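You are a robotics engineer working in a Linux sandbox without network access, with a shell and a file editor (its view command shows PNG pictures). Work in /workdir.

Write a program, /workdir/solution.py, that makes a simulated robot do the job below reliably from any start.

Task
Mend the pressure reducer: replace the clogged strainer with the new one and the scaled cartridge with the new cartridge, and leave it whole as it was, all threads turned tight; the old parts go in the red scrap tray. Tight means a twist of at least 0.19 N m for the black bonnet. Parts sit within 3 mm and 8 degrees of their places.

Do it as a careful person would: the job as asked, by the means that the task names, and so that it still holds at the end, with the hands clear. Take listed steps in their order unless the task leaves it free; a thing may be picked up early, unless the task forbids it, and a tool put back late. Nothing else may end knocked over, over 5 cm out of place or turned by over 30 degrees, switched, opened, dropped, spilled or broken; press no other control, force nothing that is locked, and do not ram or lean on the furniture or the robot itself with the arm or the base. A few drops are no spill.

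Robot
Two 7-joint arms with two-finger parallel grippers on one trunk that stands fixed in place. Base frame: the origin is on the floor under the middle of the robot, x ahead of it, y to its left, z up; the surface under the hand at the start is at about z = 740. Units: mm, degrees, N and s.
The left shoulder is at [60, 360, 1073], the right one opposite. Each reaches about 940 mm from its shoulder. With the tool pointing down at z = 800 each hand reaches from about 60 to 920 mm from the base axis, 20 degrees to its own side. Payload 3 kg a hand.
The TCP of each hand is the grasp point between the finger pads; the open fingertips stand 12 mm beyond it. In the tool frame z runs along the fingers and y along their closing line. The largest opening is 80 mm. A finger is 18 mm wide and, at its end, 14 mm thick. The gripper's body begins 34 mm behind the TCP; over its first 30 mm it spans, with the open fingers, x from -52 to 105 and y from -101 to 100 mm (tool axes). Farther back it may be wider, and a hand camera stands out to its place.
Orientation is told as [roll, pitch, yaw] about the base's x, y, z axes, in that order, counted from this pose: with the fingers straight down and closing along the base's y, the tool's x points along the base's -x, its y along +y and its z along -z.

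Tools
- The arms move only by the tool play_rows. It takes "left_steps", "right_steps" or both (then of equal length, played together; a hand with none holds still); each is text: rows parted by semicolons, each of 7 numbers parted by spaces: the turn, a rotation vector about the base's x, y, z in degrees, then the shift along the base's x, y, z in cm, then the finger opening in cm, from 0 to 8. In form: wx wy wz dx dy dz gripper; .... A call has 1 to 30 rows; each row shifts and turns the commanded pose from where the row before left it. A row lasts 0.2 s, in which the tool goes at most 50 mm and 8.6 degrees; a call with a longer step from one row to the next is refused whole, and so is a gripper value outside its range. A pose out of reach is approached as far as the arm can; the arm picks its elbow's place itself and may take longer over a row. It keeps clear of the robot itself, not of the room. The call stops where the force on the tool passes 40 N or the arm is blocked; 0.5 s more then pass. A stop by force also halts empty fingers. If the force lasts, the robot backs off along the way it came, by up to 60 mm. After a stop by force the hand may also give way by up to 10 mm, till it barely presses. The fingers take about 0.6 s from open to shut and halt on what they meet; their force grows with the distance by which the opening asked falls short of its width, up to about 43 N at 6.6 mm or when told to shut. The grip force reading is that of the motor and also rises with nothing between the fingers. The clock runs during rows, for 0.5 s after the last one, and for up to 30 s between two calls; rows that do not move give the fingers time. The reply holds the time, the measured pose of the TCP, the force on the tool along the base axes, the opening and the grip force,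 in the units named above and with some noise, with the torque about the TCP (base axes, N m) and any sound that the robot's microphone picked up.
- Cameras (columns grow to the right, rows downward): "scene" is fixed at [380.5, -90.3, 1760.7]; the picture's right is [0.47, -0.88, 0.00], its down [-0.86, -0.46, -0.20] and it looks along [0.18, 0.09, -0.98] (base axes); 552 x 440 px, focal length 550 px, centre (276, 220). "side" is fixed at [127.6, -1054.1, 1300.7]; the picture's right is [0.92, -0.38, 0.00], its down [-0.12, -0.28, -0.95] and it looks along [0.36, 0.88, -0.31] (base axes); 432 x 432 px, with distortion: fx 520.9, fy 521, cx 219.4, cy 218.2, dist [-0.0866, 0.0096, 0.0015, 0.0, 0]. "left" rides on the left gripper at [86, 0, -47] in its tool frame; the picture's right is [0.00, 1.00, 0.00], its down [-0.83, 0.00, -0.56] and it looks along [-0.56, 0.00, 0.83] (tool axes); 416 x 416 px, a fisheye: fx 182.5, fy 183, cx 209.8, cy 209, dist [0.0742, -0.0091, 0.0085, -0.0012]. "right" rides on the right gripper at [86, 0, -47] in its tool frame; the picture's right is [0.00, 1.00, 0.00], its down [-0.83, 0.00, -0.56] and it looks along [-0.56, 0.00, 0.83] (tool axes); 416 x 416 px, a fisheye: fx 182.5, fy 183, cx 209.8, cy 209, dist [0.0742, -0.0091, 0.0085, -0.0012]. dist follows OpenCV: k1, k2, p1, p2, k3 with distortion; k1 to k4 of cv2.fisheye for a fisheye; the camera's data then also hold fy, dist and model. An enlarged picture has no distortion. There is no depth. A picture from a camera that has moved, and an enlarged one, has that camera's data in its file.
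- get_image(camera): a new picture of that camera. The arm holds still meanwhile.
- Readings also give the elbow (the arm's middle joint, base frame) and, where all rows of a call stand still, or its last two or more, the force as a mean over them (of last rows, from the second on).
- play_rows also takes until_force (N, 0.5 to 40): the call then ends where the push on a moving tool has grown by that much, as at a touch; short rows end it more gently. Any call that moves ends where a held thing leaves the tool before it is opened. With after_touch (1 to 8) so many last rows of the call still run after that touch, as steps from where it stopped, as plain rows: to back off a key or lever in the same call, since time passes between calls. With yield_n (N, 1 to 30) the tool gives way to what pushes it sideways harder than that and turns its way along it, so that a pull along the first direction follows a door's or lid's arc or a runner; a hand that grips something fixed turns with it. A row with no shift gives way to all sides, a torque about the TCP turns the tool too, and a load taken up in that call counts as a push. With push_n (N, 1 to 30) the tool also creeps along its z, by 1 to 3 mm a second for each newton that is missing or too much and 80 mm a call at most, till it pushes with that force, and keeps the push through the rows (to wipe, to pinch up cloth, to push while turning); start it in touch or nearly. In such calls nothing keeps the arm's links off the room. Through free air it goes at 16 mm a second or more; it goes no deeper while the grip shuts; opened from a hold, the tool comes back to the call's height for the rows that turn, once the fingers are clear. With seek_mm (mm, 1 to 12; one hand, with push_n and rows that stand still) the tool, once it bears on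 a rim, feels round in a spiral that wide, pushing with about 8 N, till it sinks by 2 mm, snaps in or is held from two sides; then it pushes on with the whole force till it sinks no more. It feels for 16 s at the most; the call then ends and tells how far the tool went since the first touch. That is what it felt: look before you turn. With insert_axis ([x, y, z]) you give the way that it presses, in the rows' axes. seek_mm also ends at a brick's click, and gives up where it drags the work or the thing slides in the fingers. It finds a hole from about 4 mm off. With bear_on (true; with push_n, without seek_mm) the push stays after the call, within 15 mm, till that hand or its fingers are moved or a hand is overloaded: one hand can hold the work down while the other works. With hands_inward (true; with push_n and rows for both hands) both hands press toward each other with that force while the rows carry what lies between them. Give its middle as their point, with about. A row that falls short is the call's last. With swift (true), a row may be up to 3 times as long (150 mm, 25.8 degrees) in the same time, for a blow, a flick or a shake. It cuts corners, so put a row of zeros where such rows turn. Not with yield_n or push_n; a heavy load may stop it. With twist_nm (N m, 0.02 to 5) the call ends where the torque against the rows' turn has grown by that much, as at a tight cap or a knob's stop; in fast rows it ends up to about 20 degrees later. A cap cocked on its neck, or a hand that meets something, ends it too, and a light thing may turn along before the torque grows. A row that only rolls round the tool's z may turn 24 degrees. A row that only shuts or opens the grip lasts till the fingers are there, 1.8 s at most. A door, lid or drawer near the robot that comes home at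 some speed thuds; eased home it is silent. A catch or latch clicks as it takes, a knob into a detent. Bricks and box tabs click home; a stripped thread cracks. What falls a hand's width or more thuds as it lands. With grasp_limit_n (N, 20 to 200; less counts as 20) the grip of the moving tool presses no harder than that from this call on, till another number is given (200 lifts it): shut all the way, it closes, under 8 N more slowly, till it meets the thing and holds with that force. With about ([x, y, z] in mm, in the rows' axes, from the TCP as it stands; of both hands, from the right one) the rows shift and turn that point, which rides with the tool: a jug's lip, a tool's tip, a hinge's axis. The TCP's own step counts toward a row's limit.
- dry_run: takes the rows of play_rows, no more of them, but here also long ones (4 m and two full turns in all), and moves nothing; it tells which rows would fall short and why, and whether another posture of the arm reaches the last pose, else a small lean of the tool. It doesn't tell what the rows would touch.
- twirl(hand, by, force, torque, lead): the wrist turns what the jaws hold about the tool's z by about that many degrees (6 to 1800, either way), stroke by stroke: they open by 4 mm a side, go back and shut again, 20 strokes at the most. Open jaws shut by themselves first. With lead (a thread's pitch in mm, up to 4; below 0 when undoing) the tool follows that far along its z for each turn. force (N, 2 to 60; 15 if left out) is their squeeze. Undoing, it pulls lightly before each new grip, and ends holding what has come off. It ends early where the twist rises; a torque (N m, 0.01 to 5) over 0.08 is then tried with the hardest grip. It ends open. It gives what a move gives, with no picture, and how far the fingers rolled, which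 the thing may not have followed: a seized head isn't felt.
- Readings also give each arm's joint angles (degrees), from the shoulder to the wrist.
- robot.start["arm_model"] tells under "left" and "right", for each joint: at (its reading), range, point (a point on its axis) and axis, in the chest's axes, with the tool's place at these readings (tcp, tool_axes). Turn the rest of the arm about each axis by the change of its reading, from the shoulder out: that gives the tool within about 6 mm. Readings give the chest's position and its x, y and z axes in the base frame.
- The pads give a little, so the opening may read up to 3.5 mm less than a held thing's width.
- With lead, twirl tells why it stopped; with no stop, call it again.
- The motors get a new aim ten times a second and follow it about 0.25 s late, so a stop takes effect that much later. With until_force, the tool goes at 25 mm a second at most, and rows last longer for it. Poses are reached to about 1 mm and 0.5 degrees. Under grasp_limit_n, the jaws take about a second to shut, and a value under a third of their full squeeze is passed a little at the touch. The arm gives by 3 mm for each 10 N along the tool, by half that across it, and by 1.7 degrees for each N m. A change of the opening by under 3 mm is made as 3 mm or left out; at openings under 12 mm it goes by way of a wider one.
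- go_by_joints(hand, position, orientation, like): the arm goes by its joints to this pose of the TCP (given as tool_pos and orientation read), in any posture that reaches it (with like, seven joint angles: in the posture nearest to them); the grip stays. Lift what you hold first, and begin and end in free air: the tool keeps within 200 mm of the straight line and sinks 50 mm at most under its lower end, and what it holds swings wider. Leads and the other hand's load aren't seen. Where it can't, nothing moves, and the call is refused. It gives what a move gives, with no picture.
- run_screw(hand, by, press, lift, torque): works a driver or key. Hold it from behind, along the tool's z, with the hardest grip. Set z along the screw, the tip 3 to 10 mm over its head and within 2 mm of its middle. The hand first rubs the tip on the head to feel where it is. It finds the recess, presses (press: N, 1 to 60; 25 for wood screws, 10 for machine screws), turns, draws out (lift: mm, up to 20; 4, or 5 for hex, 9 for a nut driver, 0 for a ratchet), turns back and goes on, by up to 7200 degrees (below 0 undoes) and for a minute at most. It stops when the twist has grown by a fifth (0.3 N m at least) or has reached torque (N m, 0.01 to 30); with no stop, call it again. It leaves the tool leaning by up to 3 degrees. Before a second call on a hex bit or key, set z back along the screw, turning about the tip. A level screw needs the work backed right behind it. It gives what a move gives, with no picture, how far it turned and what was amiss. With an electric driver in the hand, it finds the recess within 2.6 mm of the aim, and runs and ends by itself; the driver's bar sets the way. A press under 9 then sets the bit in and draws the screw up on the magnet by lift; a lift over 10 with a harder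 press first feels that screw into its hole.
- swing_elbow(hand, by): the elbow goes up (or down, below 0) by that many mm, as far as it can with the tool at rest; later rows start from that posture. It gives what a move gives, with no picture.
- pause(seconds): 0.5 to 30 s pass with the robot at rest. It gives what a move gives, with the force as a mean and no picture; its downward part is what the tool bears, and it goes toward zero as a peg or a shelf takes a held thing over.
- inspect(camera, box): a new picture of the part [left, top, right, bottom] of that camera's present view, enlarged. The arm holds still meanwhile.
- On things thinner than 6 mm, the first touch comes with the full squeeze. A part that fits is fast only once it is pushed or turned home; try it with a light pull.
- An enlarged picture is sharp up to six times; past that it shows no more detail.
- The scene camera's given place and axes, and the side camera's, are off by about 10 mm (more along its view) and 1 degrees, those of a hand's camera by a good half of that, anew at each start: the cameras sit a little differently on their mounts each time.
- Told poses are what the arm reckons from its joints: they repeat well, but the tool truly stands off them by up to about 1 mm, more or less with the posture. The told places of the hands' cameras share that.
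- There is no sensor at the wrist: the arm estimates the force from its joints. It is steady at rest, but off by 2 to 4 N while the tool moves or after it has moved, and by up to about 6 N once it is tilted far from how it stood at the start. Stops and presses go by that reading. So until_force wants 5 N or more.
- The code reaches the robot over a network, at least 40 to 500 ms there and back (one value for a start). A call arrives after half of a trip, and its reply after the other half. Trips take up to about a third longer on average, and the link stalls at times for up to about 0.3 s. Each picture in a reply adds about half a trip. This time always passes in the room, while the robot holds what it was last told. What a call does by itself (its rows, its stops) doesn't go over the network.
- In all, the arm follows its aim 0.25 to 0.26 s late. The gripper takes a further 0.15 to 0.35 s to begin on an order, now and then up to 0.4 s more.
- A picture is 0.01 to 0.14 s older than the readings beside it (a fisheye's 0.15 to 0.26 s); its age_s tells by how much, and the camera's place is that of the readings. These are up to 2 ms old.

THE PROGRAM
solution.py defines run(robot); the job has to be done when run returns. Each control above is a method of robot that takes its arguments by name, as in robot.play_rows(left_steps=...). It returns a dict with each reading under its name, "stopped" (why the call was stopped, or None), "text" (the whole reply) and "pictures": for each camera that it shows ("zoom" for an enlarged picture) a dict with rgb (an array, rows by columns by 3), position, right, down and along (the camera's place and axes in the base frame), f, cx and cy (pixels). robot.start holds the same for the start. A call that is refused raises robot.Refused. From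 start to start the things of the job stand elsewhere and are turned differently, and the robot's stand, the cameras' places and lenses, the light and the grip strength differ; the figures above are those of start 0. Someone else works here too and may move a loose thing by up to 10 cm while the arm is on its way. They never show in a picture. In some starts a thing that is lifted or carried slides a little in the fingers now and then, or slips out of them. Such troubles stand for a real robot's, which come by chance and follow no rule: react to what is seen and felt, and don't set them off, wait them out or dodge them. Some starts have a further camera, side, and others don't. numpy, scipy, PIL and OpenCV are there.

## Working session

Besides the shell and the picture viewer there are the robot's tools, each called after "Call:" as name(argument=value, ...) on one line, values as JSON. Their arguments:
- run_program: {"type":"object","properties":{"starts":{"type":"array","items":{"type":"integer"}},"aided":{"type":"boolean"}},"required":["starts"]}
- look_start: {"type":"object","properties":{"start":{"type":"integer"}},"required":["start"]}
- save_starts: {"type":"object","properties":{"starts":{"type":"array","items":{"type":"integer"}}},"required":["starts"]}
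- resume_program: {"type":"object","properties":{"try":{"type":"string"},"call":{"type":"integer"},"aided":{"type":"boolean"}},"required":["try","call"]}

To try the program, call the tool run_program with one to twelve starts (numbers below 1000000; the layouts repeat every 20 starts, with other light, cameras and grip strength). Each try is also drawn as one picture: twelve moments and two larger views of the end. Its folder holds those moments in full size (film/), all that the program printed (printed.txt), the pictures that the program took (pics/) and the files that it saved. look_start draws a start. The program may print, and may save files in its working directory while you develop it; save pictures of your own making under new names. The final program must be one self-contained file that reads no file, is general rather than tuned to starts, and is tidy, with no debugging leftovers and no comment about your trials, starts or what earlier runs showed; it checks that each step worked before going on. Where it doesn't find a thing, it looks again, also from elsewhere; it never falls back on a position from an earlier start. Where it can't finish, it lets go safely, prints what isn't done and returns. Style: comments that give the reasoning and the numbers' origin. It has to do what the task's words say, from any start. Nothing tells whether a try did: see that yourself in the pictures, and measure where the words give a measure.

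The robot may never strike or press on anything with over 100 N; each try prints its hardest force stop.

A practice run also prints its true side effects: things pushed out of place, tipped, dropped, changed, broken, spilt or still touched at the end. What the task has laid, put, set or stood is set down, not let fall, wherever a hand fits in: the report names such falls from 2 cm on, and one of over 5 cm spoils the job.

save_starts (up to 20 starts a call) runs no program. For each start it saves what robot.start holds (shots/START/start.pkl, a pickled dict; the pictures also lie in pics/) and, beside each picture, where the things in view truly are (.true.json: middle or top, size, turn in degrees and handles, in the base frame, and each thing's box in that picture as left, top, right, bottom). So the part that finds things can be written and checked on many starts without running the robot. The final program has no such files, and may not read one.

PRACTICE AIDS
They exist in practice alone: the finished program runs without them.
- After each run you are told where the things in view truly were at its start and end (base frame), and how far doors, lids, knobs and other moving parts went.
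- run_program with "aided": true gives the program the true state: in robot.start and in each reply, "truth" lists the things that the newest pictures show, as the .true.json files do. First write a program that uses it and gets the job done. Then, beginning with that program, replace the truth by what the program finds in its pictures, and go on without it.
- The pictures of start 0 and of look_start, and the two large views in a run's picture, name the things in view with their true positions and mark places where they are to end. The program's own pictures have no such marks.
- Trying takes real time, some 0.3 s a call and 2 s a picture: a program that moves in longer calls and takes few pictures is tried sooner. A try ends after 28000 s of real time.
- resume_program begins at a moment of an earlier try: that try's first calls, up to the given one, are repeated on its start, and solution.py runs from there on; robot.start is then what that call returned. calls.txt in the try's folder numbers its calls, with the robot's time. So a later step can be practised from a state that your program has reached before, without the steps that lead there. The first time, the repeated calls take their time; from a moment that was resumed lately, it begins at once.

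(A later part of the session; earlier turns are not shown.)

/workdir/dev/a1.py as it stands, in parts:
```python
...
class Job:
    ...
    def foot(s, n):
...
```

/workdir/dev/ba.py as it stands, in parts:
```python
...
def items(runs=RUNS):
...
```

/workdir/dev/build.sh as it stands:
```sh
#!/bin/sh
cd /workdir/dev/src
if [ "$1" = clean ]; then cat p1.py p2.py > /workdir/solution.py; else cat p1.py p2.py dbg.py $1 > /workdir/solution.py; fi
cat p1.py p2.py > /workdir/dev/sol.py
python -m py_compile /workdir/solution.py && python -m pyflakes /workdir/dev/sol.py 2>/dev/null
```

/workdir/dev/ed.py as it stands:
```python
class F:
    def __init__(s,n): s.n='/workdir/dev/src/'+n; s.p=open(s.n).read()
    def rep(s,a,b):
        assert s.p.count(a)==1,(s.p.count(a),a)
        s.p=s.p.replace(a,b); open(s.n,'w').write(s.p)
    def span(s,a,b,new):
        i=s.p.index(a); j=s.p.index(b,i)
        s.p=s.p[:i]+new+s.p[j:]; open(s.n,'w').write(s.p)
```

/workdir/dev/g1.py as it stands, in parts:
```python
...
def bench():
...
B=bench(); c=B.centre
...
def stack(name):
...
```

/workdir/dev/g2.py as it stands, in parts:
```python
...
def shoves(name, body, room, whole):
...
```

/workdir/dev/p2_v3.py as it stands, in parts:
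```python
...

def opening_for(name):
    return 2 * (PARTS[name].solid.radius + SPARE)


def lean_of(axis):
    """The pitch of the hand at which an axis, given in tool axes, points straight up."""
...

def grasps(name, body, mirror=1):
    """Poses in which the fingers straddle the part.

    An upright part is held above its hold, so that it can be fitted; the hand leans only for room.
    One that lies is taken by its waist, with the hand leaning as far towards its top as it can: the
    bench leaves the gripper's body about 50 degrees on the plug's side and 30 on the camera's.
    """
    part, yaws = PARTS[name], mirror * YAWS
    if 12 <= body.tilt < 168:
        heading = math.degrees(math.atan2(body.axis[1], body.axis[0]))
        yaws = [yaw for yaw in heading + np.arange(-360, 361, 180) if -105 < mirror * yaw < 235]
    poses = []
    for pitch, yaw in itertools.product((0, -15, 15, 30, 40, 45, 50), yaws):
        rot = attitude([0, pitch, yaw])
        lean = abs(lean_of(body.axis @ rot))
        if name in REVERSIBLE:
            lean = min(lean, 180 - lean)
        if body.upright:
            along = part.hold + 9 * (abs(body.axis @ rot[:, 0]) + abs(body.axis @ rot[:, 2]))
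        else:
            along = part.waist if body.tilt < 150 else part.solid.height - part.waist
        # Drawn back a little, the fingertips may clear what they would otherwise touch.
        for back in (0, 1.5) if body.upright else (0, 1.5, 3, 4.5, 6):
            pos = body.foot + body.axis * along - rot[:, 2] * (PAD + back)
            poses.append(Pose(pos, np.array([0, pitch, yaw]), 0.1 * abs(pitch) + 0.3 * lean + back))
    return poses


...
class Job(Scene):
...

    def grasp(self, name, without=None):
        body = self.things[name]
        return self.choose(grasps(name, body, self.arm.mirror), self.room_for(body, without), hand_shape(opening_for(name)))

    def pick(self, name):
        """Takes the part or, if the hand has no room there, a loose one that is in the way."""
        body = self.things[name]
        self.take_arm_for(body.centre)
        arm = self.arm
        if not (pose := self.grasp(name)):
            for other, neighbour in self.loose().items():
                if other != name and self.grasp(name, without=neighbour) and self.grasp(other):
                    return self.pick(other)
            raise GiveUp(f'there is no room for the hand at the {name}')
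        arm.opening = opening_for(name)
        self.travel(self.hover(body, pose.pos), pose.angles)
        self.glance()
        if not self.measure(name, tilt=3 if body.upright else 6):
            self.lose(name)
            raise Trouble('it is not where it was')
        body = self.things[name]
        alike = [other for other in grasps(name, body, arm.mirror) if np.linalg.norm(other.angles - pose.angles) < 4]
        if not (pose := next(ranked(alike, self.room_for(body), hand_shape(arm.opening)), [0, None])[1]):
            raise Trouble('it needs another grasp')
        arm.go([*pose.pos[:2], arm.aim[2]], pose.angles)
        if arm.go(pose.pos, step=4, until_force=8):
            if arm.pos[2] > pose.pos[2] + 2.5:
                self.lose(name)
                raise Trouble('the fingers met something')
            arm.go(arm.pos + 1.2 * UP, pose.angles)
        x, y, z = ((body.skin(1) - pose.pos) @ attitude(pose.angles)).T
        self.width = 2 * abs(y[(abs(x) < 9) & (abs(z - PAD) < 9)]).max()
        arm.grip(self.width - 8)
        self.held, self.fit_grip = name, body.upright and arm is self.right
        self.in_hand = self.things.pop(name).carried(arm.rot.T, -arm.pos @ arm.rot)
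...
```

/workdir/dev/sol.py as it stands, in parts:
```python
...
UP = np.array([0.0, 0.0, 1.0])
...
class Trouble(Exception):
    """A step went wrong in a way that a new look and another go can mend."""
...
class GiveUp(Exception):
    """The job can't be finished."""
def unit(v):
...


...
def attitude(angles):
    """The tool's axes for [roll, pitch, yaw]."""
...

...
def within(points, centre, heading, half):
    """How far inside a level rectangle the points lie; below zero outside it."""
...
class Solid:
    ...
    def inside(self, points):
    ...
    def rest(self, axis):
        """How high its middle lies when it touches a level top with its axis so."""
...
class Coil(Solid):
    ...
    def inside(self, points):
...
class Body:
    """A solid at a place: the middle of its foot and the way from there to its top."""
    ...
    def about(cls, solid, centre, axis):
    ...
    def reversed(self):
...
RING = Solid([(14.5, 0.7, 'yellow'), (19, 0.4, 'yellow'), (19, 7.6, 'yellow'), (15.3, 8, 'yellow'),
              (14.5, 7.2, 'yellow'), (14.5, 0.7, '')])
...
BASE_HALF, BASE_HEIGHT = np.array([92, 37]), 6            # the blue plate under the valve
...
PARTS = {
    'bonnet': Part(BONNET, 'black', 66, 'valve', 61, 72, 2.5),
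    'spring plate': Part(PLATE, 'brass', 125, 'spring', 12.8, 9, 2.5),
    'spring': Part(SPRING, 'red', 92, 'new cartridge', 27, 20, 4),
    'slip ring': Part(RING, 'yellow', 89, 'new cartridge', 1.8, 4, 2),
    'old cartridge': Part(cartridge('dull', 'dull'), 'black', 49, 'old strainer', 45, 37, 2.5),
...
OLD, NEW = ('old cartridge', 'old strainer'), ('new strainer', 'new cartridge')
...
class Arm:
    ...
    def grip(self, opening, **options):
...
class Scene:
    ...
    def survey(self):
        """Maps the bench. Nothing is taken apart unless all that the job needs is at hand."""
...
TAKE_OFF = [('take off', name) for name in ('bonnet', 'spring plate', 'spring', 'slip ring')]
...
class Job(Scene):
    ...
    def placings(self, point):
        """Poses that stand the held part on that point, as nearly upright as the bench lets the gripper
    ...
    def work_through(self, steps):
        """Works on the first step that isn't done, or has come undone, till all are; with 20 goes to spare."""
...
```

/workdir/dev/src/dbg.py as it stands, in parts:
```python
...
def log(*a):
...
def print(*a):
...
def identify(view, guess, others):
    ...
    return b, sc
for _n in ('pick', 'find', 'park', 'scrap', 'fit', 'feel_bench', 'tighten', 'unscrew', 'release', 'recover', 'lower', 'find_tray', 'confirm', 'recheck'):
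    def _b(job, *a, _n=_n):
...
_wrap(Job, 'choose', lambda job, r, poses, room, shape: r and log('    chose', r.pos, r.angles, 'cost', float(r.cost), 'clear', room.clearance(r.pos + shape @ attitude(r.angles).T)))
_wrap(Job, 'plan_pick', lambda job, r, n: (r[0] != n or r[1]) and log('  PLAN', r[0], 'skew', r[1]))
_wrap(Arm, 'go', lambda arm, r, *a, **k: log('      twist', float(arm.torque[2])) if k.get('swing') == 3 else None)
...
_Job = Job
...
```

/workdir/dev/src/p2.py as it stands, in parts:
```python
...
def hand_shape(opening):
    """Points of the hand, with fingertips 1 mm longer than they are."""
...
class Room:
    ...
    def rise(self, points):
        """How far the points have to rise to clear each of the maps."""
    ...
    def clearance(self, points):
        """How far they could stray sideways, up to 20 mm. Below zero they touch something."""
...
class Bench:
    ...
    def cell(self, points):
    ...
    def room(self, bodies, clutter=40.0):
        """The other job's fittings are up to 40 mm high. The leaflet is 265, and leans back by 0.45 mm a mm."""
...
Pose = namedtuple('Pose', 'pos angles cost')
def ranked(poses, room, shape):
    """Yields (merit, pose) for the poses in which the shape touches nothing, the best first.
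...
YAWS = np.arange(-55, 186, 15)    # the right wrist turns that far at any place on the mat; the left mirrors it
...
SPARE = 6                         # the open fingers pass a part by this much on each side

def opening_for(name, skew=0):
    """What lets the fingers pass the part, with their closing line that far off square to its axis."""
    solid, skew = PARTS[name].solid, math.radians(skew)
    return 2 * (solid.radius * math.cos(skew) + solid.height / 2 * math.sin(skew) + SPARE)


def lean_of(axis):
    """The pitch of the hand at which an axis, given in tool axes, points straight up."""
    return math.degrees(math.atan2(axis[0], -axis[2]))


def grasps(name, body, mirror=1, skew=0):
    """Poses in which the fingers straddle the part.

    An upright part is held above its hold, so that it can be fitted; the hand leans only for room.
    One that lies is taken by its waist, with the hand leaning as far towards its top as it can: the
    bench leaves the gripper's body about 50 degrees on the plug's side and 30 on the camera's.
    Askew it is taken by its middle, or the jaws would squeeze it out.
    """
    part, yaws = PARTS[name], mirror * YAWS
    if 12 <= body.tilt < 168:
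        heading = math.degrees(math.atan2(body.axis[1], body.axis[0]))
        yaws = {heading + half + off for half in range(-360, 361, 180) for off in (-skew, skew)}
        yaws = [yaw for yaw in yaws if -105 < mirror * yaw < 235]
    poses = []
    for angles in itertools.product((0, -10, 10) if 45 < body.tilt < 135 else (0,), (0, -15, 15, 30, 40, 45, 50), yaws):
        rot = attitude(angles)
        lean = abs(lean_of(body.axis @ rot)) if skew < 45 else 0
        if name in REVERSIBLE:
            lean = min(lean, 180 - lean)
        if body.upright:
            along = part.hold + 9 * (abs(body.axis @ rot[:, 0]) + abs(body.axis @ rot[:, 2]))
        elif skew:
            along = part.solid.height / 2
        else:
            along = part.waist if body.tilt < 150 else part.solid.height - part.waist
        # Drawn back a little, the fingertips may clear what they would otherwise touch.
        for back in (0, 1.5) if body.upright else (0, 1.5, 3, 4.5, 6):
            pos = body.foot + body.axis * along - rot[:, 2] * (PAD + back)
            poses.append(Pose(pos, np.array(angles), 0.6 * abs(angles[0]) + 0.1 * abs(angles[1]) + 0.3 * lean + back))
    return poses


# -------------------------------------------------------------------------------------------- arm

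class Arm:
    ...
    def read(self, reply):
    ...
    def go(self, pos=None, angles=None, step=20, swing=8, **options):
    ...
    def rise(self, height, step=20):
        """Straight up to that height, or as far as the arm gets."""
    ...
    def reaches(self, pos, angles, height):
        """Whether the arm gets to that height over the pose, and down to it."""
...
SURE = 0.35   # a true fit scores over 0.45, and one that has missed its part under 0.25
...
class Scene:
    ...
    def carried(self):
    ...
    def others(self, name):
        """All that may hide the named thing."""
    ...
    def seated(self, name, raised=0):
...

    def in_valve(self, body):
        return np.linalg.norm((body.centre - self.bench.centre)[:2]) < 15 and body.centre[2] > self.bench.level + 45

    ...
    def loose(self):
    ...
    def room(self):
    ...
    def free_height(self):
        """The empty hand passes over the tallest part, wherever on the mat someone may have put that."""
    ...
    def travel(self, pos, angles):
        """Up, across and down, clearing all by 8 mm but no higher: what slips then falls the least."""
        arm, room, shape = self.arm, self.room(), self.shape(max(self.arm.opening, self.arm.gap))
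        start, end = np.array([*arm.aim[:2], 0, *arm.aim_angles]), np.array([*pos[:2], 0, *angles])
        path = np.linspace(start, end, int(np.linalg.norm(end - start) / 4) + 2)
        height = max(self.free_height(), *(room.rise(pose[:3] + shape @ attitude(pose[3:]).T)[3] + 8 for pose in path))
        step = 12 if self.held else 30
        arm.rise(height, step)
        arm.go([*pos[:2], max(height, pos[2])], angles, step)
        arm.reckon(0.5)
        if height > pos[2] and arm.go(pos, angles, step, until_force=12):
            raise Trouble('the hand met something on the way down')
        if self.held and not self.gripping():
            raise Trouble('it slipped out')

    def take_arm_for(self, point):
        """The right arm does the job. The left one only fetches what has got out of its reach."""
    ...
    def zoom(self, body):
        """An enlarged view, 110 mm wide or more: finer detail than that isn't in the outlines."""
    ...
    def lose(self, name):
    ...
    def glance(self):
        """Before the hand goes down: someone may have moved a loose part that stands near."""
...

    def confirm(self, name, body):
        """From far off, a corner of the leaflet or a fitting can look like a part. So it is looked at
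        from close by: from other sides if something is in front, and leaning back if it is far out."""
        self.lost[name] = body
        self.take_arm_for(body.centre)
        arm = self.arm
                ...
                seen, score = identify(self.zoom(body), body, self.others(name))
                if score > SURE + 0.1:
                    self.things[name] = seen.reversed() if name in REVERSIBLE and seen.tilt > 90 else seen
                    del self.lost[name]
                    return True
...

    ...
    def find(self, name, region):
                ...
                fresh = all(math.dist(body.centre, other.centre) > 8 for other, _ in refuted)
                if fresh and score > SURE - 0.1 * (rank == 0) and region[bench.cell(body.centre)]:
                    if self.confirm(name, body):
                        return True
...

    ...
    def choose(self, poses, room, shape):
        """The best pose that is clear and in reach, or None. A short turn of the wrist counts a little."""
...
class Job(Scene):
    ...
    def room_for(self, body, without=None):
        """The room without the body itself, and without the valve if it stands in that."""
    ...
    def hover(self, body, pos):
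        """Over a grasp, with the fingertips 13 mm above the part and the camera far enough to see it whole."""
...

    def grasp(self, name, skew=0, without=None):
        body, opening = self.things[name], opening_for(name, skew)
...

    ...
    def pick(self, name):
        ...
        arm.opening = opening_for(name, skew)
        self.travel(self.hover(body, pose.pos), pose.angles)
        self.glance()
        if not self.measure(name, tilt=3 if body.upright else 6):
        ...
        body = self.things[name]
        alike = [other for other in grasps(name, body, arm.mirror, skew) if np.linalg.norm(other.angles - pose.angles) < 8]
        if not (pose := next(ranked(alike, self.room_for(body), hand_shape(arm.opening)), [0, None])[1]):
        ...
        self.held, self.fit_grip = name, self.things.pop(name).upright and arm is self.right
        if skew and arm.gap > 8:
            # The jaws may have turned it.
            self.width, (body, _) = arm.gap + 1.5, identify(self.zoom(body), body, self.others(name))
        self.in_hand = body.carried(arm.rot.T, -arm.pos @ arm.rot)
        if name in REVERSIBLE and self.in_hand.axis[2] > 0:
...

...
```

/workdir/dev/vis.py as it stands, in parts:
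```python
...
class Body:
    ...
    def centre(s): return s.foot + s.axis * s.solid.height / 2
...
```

```bash
cd /workdir/dev; python - <<'E'
from ed import F
f=F('p2.py')
f.span('def opening_for(name, skew=0):','def lean_of','''def opening_for(name):
    return 2 * (PARTS[name].solid.radius + SPARE)


''')
f.rep("def grasps(name, body, mirror=1, skew=0):","def grasps(name, body, mirror=1):")
f.rep("""on the camera's.
    Askew it is taken by its middle, or the jaws would squeeze it out.
""","""on the camera's.
""")
f.rep("""        yaws = {heading + half + off for half in range(-360, 361, 180) for off in (-skew, skew)}
        yaws = [yaw for yaw in yaws if -105 < mirror * yaw < 235]
""","""        yaws = [yaw for yaw in heading + np.arange(-360, 361, 180) if -105 < mirror * yaw < 235]
""")
f.rep("abs(lean_of(body.axis @ rot)) if skew < 45 else 0","abs(lean_of(body.axis @ rot))")
f.rep("""        elif skew:
            along = part.solid.height / 2
""","")
f.rep('''# -------------------------------------------------------------------------------------------- arm
''','''def shoves(name, body, room, whole, mirror=1):
    """Yields (pose, shift, whether to press) by which the shut fingers move a part to where it can be
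    grasped. They push it from behind or, if they don't fit there, draw it along under their tips.
    room is without the part, whole with it."""
    skin, shape, shifts = body.skin(23), hand_shape(0), []
    allowed = max(room.rise(skin)[0], 0) + 3   # the map knows no overhangs, so it may start out under a pipe
    for way in (direction(90, heading) for heading in range(0, 360, 15)):
        for length in range(20, 141, 20):
            if room.rise(skin + length * way)[0] > allowed:
                break
            if any(ranked(grasps(name, body.carried(np.eye(3), (length - 15) * way), mirror), room, hand_shape(opening_for(name)))):
                shifts.append(length * way)
                break
    for press, shift in itertools.product((False, True), sorted(shifts, key=np.linalg.norm)):
        way = unit(shift)
        if press:
            tips = [skin[np.argmax(skin @ (UP + 0.2 * way))] + 5 * UP]
        else:
            behind = body.centre + way * (((skin - body.centre) @ way).min() - 20)
            tips = [np.array([*behind[:2], z]) for z in np.arange(skin[:, 2].min() + 3, body.centre[2] + 2, 4)]
        poses = [Pose(tip - 12 * attitude(angles)[:, 2], np.array(angles), 0.1 * angles[1] + 0.3 * index)
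                 for index, tip in enumerate(tips) for angles in itertools.product((0,), (0, 20), mirror * YAWS)]
        for _, pose in ranked(poses, whole, shape):
            points = pose.pos + shape @ attitude(pose.angles).T - 7 * press * UP
            if all(room.clearance(points + share * (shift + 10 * way)) >= 0 for share in np.linspace(0, 1, 20)):
                yield pose, shift + 10 * way, press


# -------------------------------------------------------------------------------------------- arm
''')
f.rep("""        arm, room, shape = self.arm, self.room(), self.shape(max(self.arm.opening, self.arm.gap))
""","""        arm, room = self.arm, self.room()
        shape = np.vstack([self.shape(opening) for opening in np.linspace(arm.gap, arm.opening, 4)])   # they may be moving
""")
f.span("    def grasp(self, name, skew=0","        self.travel(self.hover(body, pose.pos), pose.angles)\n        self.glance()",'''    def grasp(self, name, without=None):
        body = self.things[name]
        return self.choose(grasps(name, body, self.arm.mirror), self.room_for(body, without), hand_shape(opening_for(name)))

    def shove(self, name):
        arm, body = self.arm, self.things[name]
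        arm.opening = 0
        for pose, shift, press in itertools.islice(shoves(name, body, self.room_for(body), self.room(), arm.mirror), 60):
            if arm.reaches(pose.pos, pose.angles, self.free_height()):
                self.travel(pose.pos, pose.angles)
                self.lose(name)
                if press and arm.go(pose.pos - 9 * UP, step=1, until_force=5):
                    arm.go(arm.pos - 2 * UP, step=1)
                arm.go(arm.aim + shift, step=3, until_force=20)
                arm.go(arm.pos - 3 * unit(shift) + 3 * UP)
                return
        raise GiveUp(f'there is no room for the hand at the {name}')

    def plan_pick(self, name):
        """What to take, and how. If the hand has no room at the part, a loose one in the way goes first."""
        if pose := self.grasp(name):
            return name, pose
        for other, neighbour in self.loose().items():
            if other != name and self.grasp(name, neighbour) and (pose := self.grasp(other)):
                return other, pose
        self.shove(name)
        raise Trouble(f'the {name} had to be pushed into the open')

    def pick(self, name):
        self.take_arm_for(self.things[name].centre)
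        name, pose = self.plan_pick(name)
        arm, body = self.arm, self.things[name]
        arm.opening = opening_for(name)
''')
f.rep("grasps(name, body, arm.mirror, skew) if","grasps(name, body, arm.mirror) if")
f.rep("""        if skew and arm.gap > 8:
            # The jaws may have turned it.
            self.width, (body, _) = arm.gap + 1.5, identify(self.zoom(body), body, self.others(name))
""","")
# plausibility
f.rep("""                if score > SURE + 0.1:
                    self.things[name] = seen.reversed()""","""                if score > SURE + 0.1 and self.has_room(seen):
                    self.things[name] = seen.reversed()""")
f.rep("""    def confirm(self, name, body):""","""    def has_room(self, body):
        \"\"\"The valve and what stands in it show many rims. A fit that lies inside them is none.\"\"\"
        skin = body.skin(23)
        return sum(other.inside(skin).mean() for other in self.things.values() if self.in_valve(other)) < 0.25

    def confirm(self, name, body):""")
d=F('dbg.py')
d.rep("(r[0] != n or r[1]) and log('  PLAN', r[0], 'skew', r[1]))","r[0] != n and log('  PLAN', r[0]))")
d.rep("'confirm', 'recheck'):","'confirm', 'recheck', 'shove'):")
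E
./build.sh; cat > g3.py <<'E'
import sys,time
exec(open('g1.py').read().split('def g2')[0])
# overlap of seated parts with the stack
st={n:Body(PARTS[n].solid,c+UP*PARTS[n].seat) for n in PARTS if n not in OLD}
for n,b in st.items():
    for dz,dx in ((0,0),(-2,0),(0,2),(-2,2),(-4,2)):
        sk=b.skin(23)+[dx,0,dz]
        print(n,round(sum(o.inside(sk).mean() for o in [*fixed,*st.values()] if o is not b),2),end='; ')
    print()
for p in ((-5,0,77),(-7,0,80),(-13,-1,79),(-14,0,81),(-3,0,76)):
    sk=Body(RING,c+p).skin(23); print(round(sum(o.inside(sk).mean() for o in [*fixed,st['new strainer'],st['new cartridge']]),2),end=' ')
print()
rng=np.random.default_rng(0)
for name,tilt in (('slip ring',0),('bonnet',97),('new strainer',80),('spring',90),('spring plate',117),('spring plate',51),('new cartridge',122)):
    S=PARTS[name].solid; base=B.room(fixed+stack(name)); res=[]; n=0; t0=time.time()
    while len(res)<12 and n<1500:
        p=c+[*rng.uniform(-130,130,2),0]; ax=direction(tilt,rng.uniform(0,360))
        body=Body.about(S,p+UP*(S.rest(ax)+0.1+6*(within(p,c,90,BASE_HALF)>0)),ax)
        sk=body.skin(11)
        if any(o.inside(sk).any() for o in fixed) or np.any((within(sk,c,90,BASE_HALF)>0)&(sk[:,2]<745.9)) or np.linalg.norm((sk-c)[:,:2],axis=1).min()<23: continue
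        n+=1
        if any(ranked(grasps(name,body),base,hand_shape(opening_for(name)))): continue
        r=next(shoves(name,body,base,B.room(fixed+stack(name)+[body])),None)
        res.append([r is not None and not r[2],r is not None])
    print(name,tilt,'no square %.2f'%(len(res)/n),'push,any',np.mean(res,0).round(2),'%.0fs'%(time.time()-t0),flush=True)
E
export OMP_NUM_THREADS=1 OPENBLAS_NUM_THREADS=1; timeout 560 python g3.py
```

```text
bonnet 0.09; bonnet 0.09; bonnet 0.09; bonnet 0.09; bonnet 0.09; 
spring plate 1.0; spring plate 1.1; spring plate 1.04; spring plate 1.15; spring plate 1.2; 
spring 1.06; spring 1.15; spring 1.11; spring 1.19; spring 1.23; 
slip ring 1.0; slip ring 1.23; slip ring 1.04; slip ring 1.26; slip ring 1.37; 
new strainer 1.13; new strainer 1.25; new strainer 1.25; new strainer 1.34; new strainer 1.37; 
new cartridge 1.34; new cartridge 1.48; new cartridge 1.43; new cartridge 1.54; new cartridge 1.59; 
0.56 0.48 0.41 0.39 0.61 
slip ring 0 no square 0.11 push,any [0.   0.83] 14s
bonnet 97 no square 0.07 push,any [0.83 1.  ] 11s
new strainer 80 no square 0.11 push,any [1. 1.] 9s
spring 90 no square 0.16 push,any [0.42 1.  ] 13s
spring plate 117 no square 0.16 push,any [0.42 0.58] 13s
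spring plate 51 no square 0.36 push,any [0.17 0.58] 15s
new cartridge 122 no square 0.12 push,any [0.92 1.  ] 11s
```

```bash
cd /workdir/dev; python - <<'E'
from ed import F
f=F('p2.py')
f.span("    def has_room(self, body):","    def confirm(self, name, body):",'''    def possible(self, name, body):
        """What stands in the valve shows many rims that could pass for a part, but none gets below its seat."""
        return not self.in_valve(body, 25) or body.skin(23)[:, 2].min() > self.seated(name).foot[2] - 5

''')
f.rep("self.has_room(seen)","self.possible(name, seen)")
f.rep("""    def in_valve(self, body):
        return np.linalg.norm((body.centre - self.bench.centre)[:2]) < 15 and""","""    def in_valve(self, body, reach=15):
        return np.linalg.norm((body.centre - self.bench.centre)[:2]) < reach and""")
f.rep("""                if fresh and score > SURE - 0.1 * (rank == 0) and region[bench.cell(body.centre)]:
""","""                if fresh and score > SURE - 0.1 * (rank == 0) and region[bench.cell(body.centre)] and self.possible(name, body):
""")
E
sed -i 's/^SEED, RATE, MOST.*/SEED, RATE, MOST = 1, 0.1, 3/' src/x3.py; cat src/x2.py | head -50; tail -5 /workdir/runs/025_start9/calls.txt
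```

```text
# drop every part on purpose and photograph it where it lands
def run(robot):
    spy = Spy(robot); job = Job(spy)
    rng = np.random.default_rng(int(abs(robot.start['right_tool_pos'][0]) * 10))
    def shots(name):
        for k in range(4):
            c = np.array(_truth[TN[name]]['centre'], float)
            if c[2] < 700: return
            pos, ang = [(job.bench.centre + VANTAGES[0], [0, 0, 0]), (np.array([c[0] + 40, c[1], 930]), [0, 0, 0]),
                        (np.array([c[0], c[1], 880]), [0, 0, rng.uniform(-50, 180)]), (np.array([c[0], c[1], 880]), [0, 0, rng.uniform(-50, 180)])][k]
            job.travel(pos, ang)
            _state['tag'] = 'shot %s' % name
            job.wide()
            c = np.array(_truth[TN[name]]['centre'], float)
            job.zoom(Body.about(PARTS[name].solid, c + rng.normal(0, 3, 3), UP))
        log('LANDED', name, _truth[TN[name]])
        job.things[name] = Body.about(PARTS[name].solid, c, UP)
        if _truth[TN[name]]['tilt'] > 10: job.things[name] = Body.about(PARTS[name].solid, c, direction(90, 0))
    try:
        job.survey()
        for name in ['new cartridge', 'new strainer', 'bonnet', 'spring plate', 'spring', 'slip ring', 'old cartridge', 'old strainer']:
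            try:
                job.pick(name)
                if name == 'bonnet': job.unscrew()
                spot, pose = job.parking_place()
                job.bring_over(pose)
                job.arm.go(job.arm.aim + UP * rng.uniform(35, 90))
                job.arm.go(angles=job.arm.aim_angles + [0, rng.choice([12, 25, 40]), 0])
                job.arm.grip(opening_for(name)); job.held = None
                job.arm.read(spy.pause(seconds=3))
                job.wide()
                shots(name)
            except Trouble as t:
                log('TROUBLE', t); job.held = None; job.arm.grip(70); job.arm.go(job.arm.aim + 50 * UP); job.wide()
    except Exception:
        log(traceback.format_exc()); builtins.print(traceback.format_exc()[-600:])
    finally:
        pickle.dump(_data, open('data.pkl', 'wb'))
        pickle.dump(vars(job.bench), open('benchall.pkl', 'wb')) if not setattr(job.bench, 'tray', tuple(job.bench.tray)) else 0
145 246.3 s inspect
146 250.0 s dry_run
147 252.1 s play_rows
148 252.2 s inspect
149 257.4 s play_rows
```

```bash
cd /workdir/dev; cat > src/x4.py <<'E'

# lets parts fall beside the pipes behind the program's back, and makes it shove each once
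_park = _Job.park
_rng = np.random.default_rng(5); _dropped = set(); _shoved = set()
def park(self):
    name = self.held
    if name not in _dropped:
        _dropped.add(name)
        arm = self.arm
        spot = self.bench.centre + [_rng.choice([-1, 1, 1]) * (PARTS[name].solid.radius + 22), -_rng.uniform(45, 80), 0]
        pose = min(self.placings(spot + UP * 6), key=lambda p: abs(p.angles[2]))
        ang = pose.angles + [0, 0 if name == 'slip ring' else 35, 0]
        pos = pose.pos + UP * max(0, self.room().rise(pose.pos + self.shape(opening_for(name)) @ attitude(ang).T)[1] + 3)
        self.travel(pos, ang)
        arm.grip(opening_for(name)); arm.grip(0)
        log('SLIP!', name, arm.pos)
        raise Trouble('injected')
    _park(self)
_Job.park = park
_grasp = _Job.grasp
def grasp(self, name, without=None):
    r = _grasp(self, name, without)
    if name in _dropped and name not in _shoved and r:
        log('  forced shove'); return None
    return r
_Job.grasp = grasp
_shoves = shoves
def shoves(name, *a):
    first = name not in _shoved; _shoved.add(name); want = _rng.random() < 0.5
    for r in _shoves(name, *a):
        if r[2] or not (first and want):
            log('  shove by', r[0].pos, r[0].angles, r[1], 'press', r[2]); yield r
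def mend(self):
    self.survey(); self.work_through(TAKE_OFF)
_Job.mend = mend
E
./build.sh x4.py
```

```text
(no output)
```

Call:
run_program(starts=[18,9,3,4], aided=true)

```text
start 18: the program ran to its end; ended at 405 s after 221 calls; force stops 0; side effects: none; picture: runs/026_start18/film.png
truly, at the start (base frame, mm): new strainer middle [431.0, -142.0, 759.0], turned 62.0 degrees; new cartridge middle [391.0, 61.0, 769.0], turned 160.0 degrees; black bonnet middle [485.0, 15.0, 857.0], turned -90.0 degrees; scrap top [471.0, 188.0, 744.0], turned -78.0 degrees; long cut tube middle [542.0, 310.0, 754.0], turned 0.0 degrees; long cut tube middle [590.0, 310.0, 754.0], turned 0.0 degrees; red scrap tray middle [471.0, 188.0, 754.0], turned -78.0 degrees; long cut tube middle [638.0, 310.0, 754.0], turned 0.0 degrees; red-handled ball valve middle [454.0, 399.0, 765.0], turned -84.0 degrees; bright copper tee middle [397.0, 336.0, 749.0], turned 175.0 degrees
truly, at the end (base frame, mm): new strainer middle [431.0, -142.0, 759.0], turned 62.0 degrees; new cartridge middle [391.0, 61.0, 769.0], turned 160.0 degrees; yellow slip ring middle [485.0, 15.0, 833.0], turned -90.0 degrees; red valve spring middle [485.0, 15.0, 852.0], turned -90.0 degrees; brass spring plate middle [546.0, -77.0, 752.0], turned -39.0 degrees; black bonnet middle [594.0, -47.0, 791.0], turned 163.0 degrees; clogged strainer middle [485.0, 15.0, 803.0], turned -90.0 degrees; scaled cartridge middle [485.0, 15.0, 818.0], turned -90.0 degrees; scrap top [471.0, 188.0, 744.0], turned -78.0 degrees; red scrap tray middle [471.0, 188.0, 754.0], turned -78.0 degrees; red-handled ball valve middle [454.0, 399.0, 765.0], turned -84.0 degrees; bright end cap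 middle [394.0, 500.0, 747.0], turned 90.0 degrees; bright end cap middle [402.0, 445.0, 747.0], turned 90.0 degrees; bright end cap middle [400.0, 555.0, 747.0], turned 90.0 degrees; blue-handled ball valve middle [434.0, 612.0, 765.0], turned -98.0 degrees; bright copper elbow middle [468.0, 506.0, 749.0], turned 155.0 degrees
Trouble: injected
Trouble: the bonnet had to be pushed into the open
Trouble: injected
Stopped: there is no room for the hand at the spring plate. Not done: take off the spring plate, take off the spring, take off the slip ring, scrap the old cartridge, scrap the old strainer, fit the new strainer, fit the new cartridge, fit the slip ring, fit the spring, fit the spring plate, fit the bonnet, tighten the bonnet

start 9: the program ran to its end; ended at 381 s after 209 calls; force stops 0; side effects: none; picture: runs/026_start9/film.png
truly, at the start (base frame, mm): new strainer middle [586.0, 120.0, 759.0], turned -27.0 degrees; new cartridge middle [369.0, -102.0, 769.0], turned 83.0 degrees; black bonnet middle [485.0, 65.0, 857.0], turned -90.0 degrees; scrap top [482.0, 239.0, 744.0], turned -97.0 degrees; long cut tube middle [542.0, 360.0, 754.0], turned 0.0 degrees; long cut tube middle [590.0, 360.0, 754.0], turned 0.0 degrees; long cut tube middle [638.0, 360.0, 754.0], turned 0.0 degrees; red-handled ball valve middle [454.0, 449.0, 765.0], turned -84.0 degrees; red scrap tray middle [482.0, 239.0, 754.0], turned -97.0 degrees; bright copper tee middle [397.0, 386.0, 749.0], turned 175.0 degrees; pressure reducer leaflet middle [759.0, 46.0, 873.0], turned -95.0 degrees
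truly, at the end (base frame, mm): new strainer middle [586.0, 120.0, 759.0], turned -27.0 degrees; new cartridge middle [369.0, -102.0, 769.0], turned 83.0 degrees; yellow slip ring middle [485.0, 65.0, 833.0], turned -90.0 degrees; red valve spring middle [485.0, 65.0, 852.0], turned -90.0 degrees; brass spring plate middle [642.0, -30.0, 752.0], turned 15.0 degrees; black bonnet middle [451.0, -79.0, 791.0], turned 20.0 degrees; clogged strainer middle [485.0, 65.0, 803.0], turned -90.0 degrees; scaled cartridge middle [485.0, 65.0, 818.0], turned -90.0 degrees; scrap top [482.0, 239.0, 744.0], turned -97.0 degrees; red scrap tray middle [482.0, 239.0, 754.0], turned -97.0 degrees; pressure reducer leaflet middle [759.0, 46.0, 873.0], turned -95.0 degrees; red-handled ball valve middle [454.0, 449.0, 765.0], turned -84.0 degrees; bright end cap middle [402.0, 495.0, 747.0], turned 90.0 degrees; bright end cap middle [394.0, 550.0, 747.0], turned 90.0 degrees; bright copper tee middle [397.0, 386.0, 749.0], turned 175.0 degrees; bright copper elbow middle [467.0, 556.0, 749.0], turned 155.0 degrees
Trouble: injected
Trouble: the bonnet had to be pushed into the open
Trouble: injected
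Stopped: there is no room for the hand at the spring plate. Not done: take off the spring plate, take off the spring, take off the slip ring, scrap the old cartridge, scrap the old strainer, fit the new strainer, fit the new cartridge, fit the slip ring, fit the spring, fit the spring plate, fit the bonnet, tighten the bonnet

start 3: the program ran to its end; ended at 1130 s after 575 calls; force stops 0; side effects: none; picture: runs/026_start3/film.png
truly, at the start (base frame, mm): new strainer middle [568.0, -181.0, 759.0], turned 88.0 degrees; new cartridge middle [695.0, -132.0, 769.0], turned 8.0 degrees; black bonnet middle [535.0, -35.0, 857.0], turned -90.0 degrees; scrap top [487.0, 174.0, 744.0], turned -54.0 degrees; long cut tube middle [592.0, 260.0, 754.0], turned 0.0 degrees; red scrap tray middle [487.0, 174.0, 754.0], turned -54.0 degrees; red-handled ball valve middle [504.0, 349.0, 765.0], turned -84.0 degrees; bright copper tee middle [447.0, 286.0, 749.0], turned 175.0 degrees; long cut tube middle [640.0, 260.0, 754.0], turned 0.0 degrees; long cut tube middle [688.0, 260.0, 754.0], turned 0.0 degrees; bright end cap middle [452.0, 395.0, 747.0], turned 90.0 degrees; bright copper elbow middle [517.0, 456.0, 749.0], turned 155.0 degrees; bright end cap middle [444.0, 450.0, 747.0], turned 90.0 degrees; bright end cap middle [450.0, 505.0, 747.0], turned 90.0 degrees
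truly, at the end (base frame, mm): new strainer middle [568.0, -181.0, 759.0], turned 88.0 degrees; new cartridge middle [733.0, -129.0, 757.0], turned 90.0 degrees; yellow slip ring middle [534.0, -33.0, 833.0], turned -89.0 degrees; red valve spring middle [491.0, -93.0, 756.0], turned -85.0 degrees; brass spring plate middle [647.0, 84.0, 751.0], turned -35.0 degrees; black bonnet middle [472.0, -181.0, 791.0], turned 108.0 degrees; clogged strainer middle [535.0, -34.0, 803.0], turned -89.0 degrees; scaled cartridge middle [534.0, -34.0, 818.0], turned -89.0 degrees; scrap top [487.0, 174.0, 744.0], turned -54.0 degrees; red scrap tray middle [487.0, 174.0, 754.0], turned -54.0 degrees; pressure reducer leaflet middle [854.0, -30.0, 873.0], turned -92.0 degrees; blue-handled ball valve middle [484.0, 562.0, 765.0], turned -98.0 degrees; bright end cap middle [444.0, 450.0, 747.0], turned 90.0 degrees; bright end cap middle [450.0, 505.0, 747.0], turned 90.0 degrees; bright end cap middle [452.0, 395.0, 747.0], turned 90.0 degrees; long cut tube middle [592.0, 260.0, 754.0], turned 0.0 degrees
Trouble: injected
Trouble: the bonnet had to be pushed into the open
Trouble: the new cartridge may have been moved
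Trouble: injected
Trouble: the spring plate had to be pushed into the open
Trouble: it is not where it was
Trouble: stopped in row 10 (right hand): the held thing left the tool
Trouble: injected
Stopped: there is no room for the hand at the spring. Not done: take off the spring, take off the slip ring, scrap the old cartridge, scrap the old strainer, fit the new strainer, fit the new cartridge, fit the slip ring, fit the spring, fit the spring plate, fit the bonnet, tighten the bonnet

start 4: the program ran to its end; ended at 646 s after 377 calls; force stops 0; side effects: none; picture: runs/026_start4/film.png
truly, at the start (base frame, mm): new strainer middle [457.0, -12.0, 759.0], turned -73.0 degrees; new cartridge middle [439.0, -93.0, 769.0], turned 178.0 degrees; black bonnet middle [535.0, 15.0, 857.0], turned -90.0 degrees; scrap top [667.0, 31.0, 744.0], turned 124.0 degrees; long cut tube middle [592.0, 310.0, 754.0], turned 0.0 degrees; long cut tube middle [640.0, 310.0, 754.0], turned 0.0 degrees; blue soldering case middle [745.0, -470.0, 759.0], turned -90.0 degrees; long cut tube middle [688.0, 310.0, 754.0], turned 0.0 degrees; bright copper tee middle [447.0, 336.0, 749.0], turned 175.0 degrees; red-handled ball valve middle [504.0, 399.0, 765.0], turned -84.0 degrees; red scrap tray middle [667.0, 31.0, 754.0], turned 124.0 degrees
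truly, at the end (base frame, mm): new strainer middle [457.0, -12.0, 759.0], turned -73.0 degrees; new cartridge middle [439.0, -93.0, 769.0], turned 178.0 degrees; yellow slip ring middle [535.0, 15.0, 833.0], turned -90.0 degrees; red valve spring middle [535.0, 15.0, 852.0], turned -90.0 degrees; brass spring plate middle [761.0, -50.0, 752.0], turned -93.0 degrees; black bonnet middle [582.0, -131.0, 791.0], turned 50.0 degrees; clogged strainer middle [535.0, 15.0, 803.0], turned -90.0 degrees; scaled cartridge middle [535.0, 15.0, 818.0], turned -90.0 degrees; scrap top [668.0, 31.0, 744.0], turned 124.0 degrees; red scrap tray middle [668.0, 31.0, 754.0], turned 124.0 degrees; pressure reducer leaflet middle [866.0, 19.0, 873.0], turned -90.0 degrees; bright end cap middle [444.0, 500.0, 747.0], turned 90.0 degrees; bright end cap middle [452.0, 445.0, 747.0], turned 90.0 degrees; red-handled ball valve middle [504.0, 399.0, 765.0], turned -84.0 degrees; bright end cap middle [450.0, 555.0, 747.0], turned 90.0 degrees; long cut tube middle [592.0, 310.0, 754.0], turned 0.0 degrees
Trouble: injected
Trouble: the bonnet had to be pushed into the open
Trouble: the arm fell short
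Trouble: injected
Stopped: there is no room for the hand at the spring plate. Not done: take off the spring plate, take off the spring, take off the slip ring, scrap the old cartridge, scrap the old strainer, fit the new strainer, fit the new cartridge, fit the slip ring, fit the spring, fit the spring plate, fit the bonnet, tighten the bonnet
```

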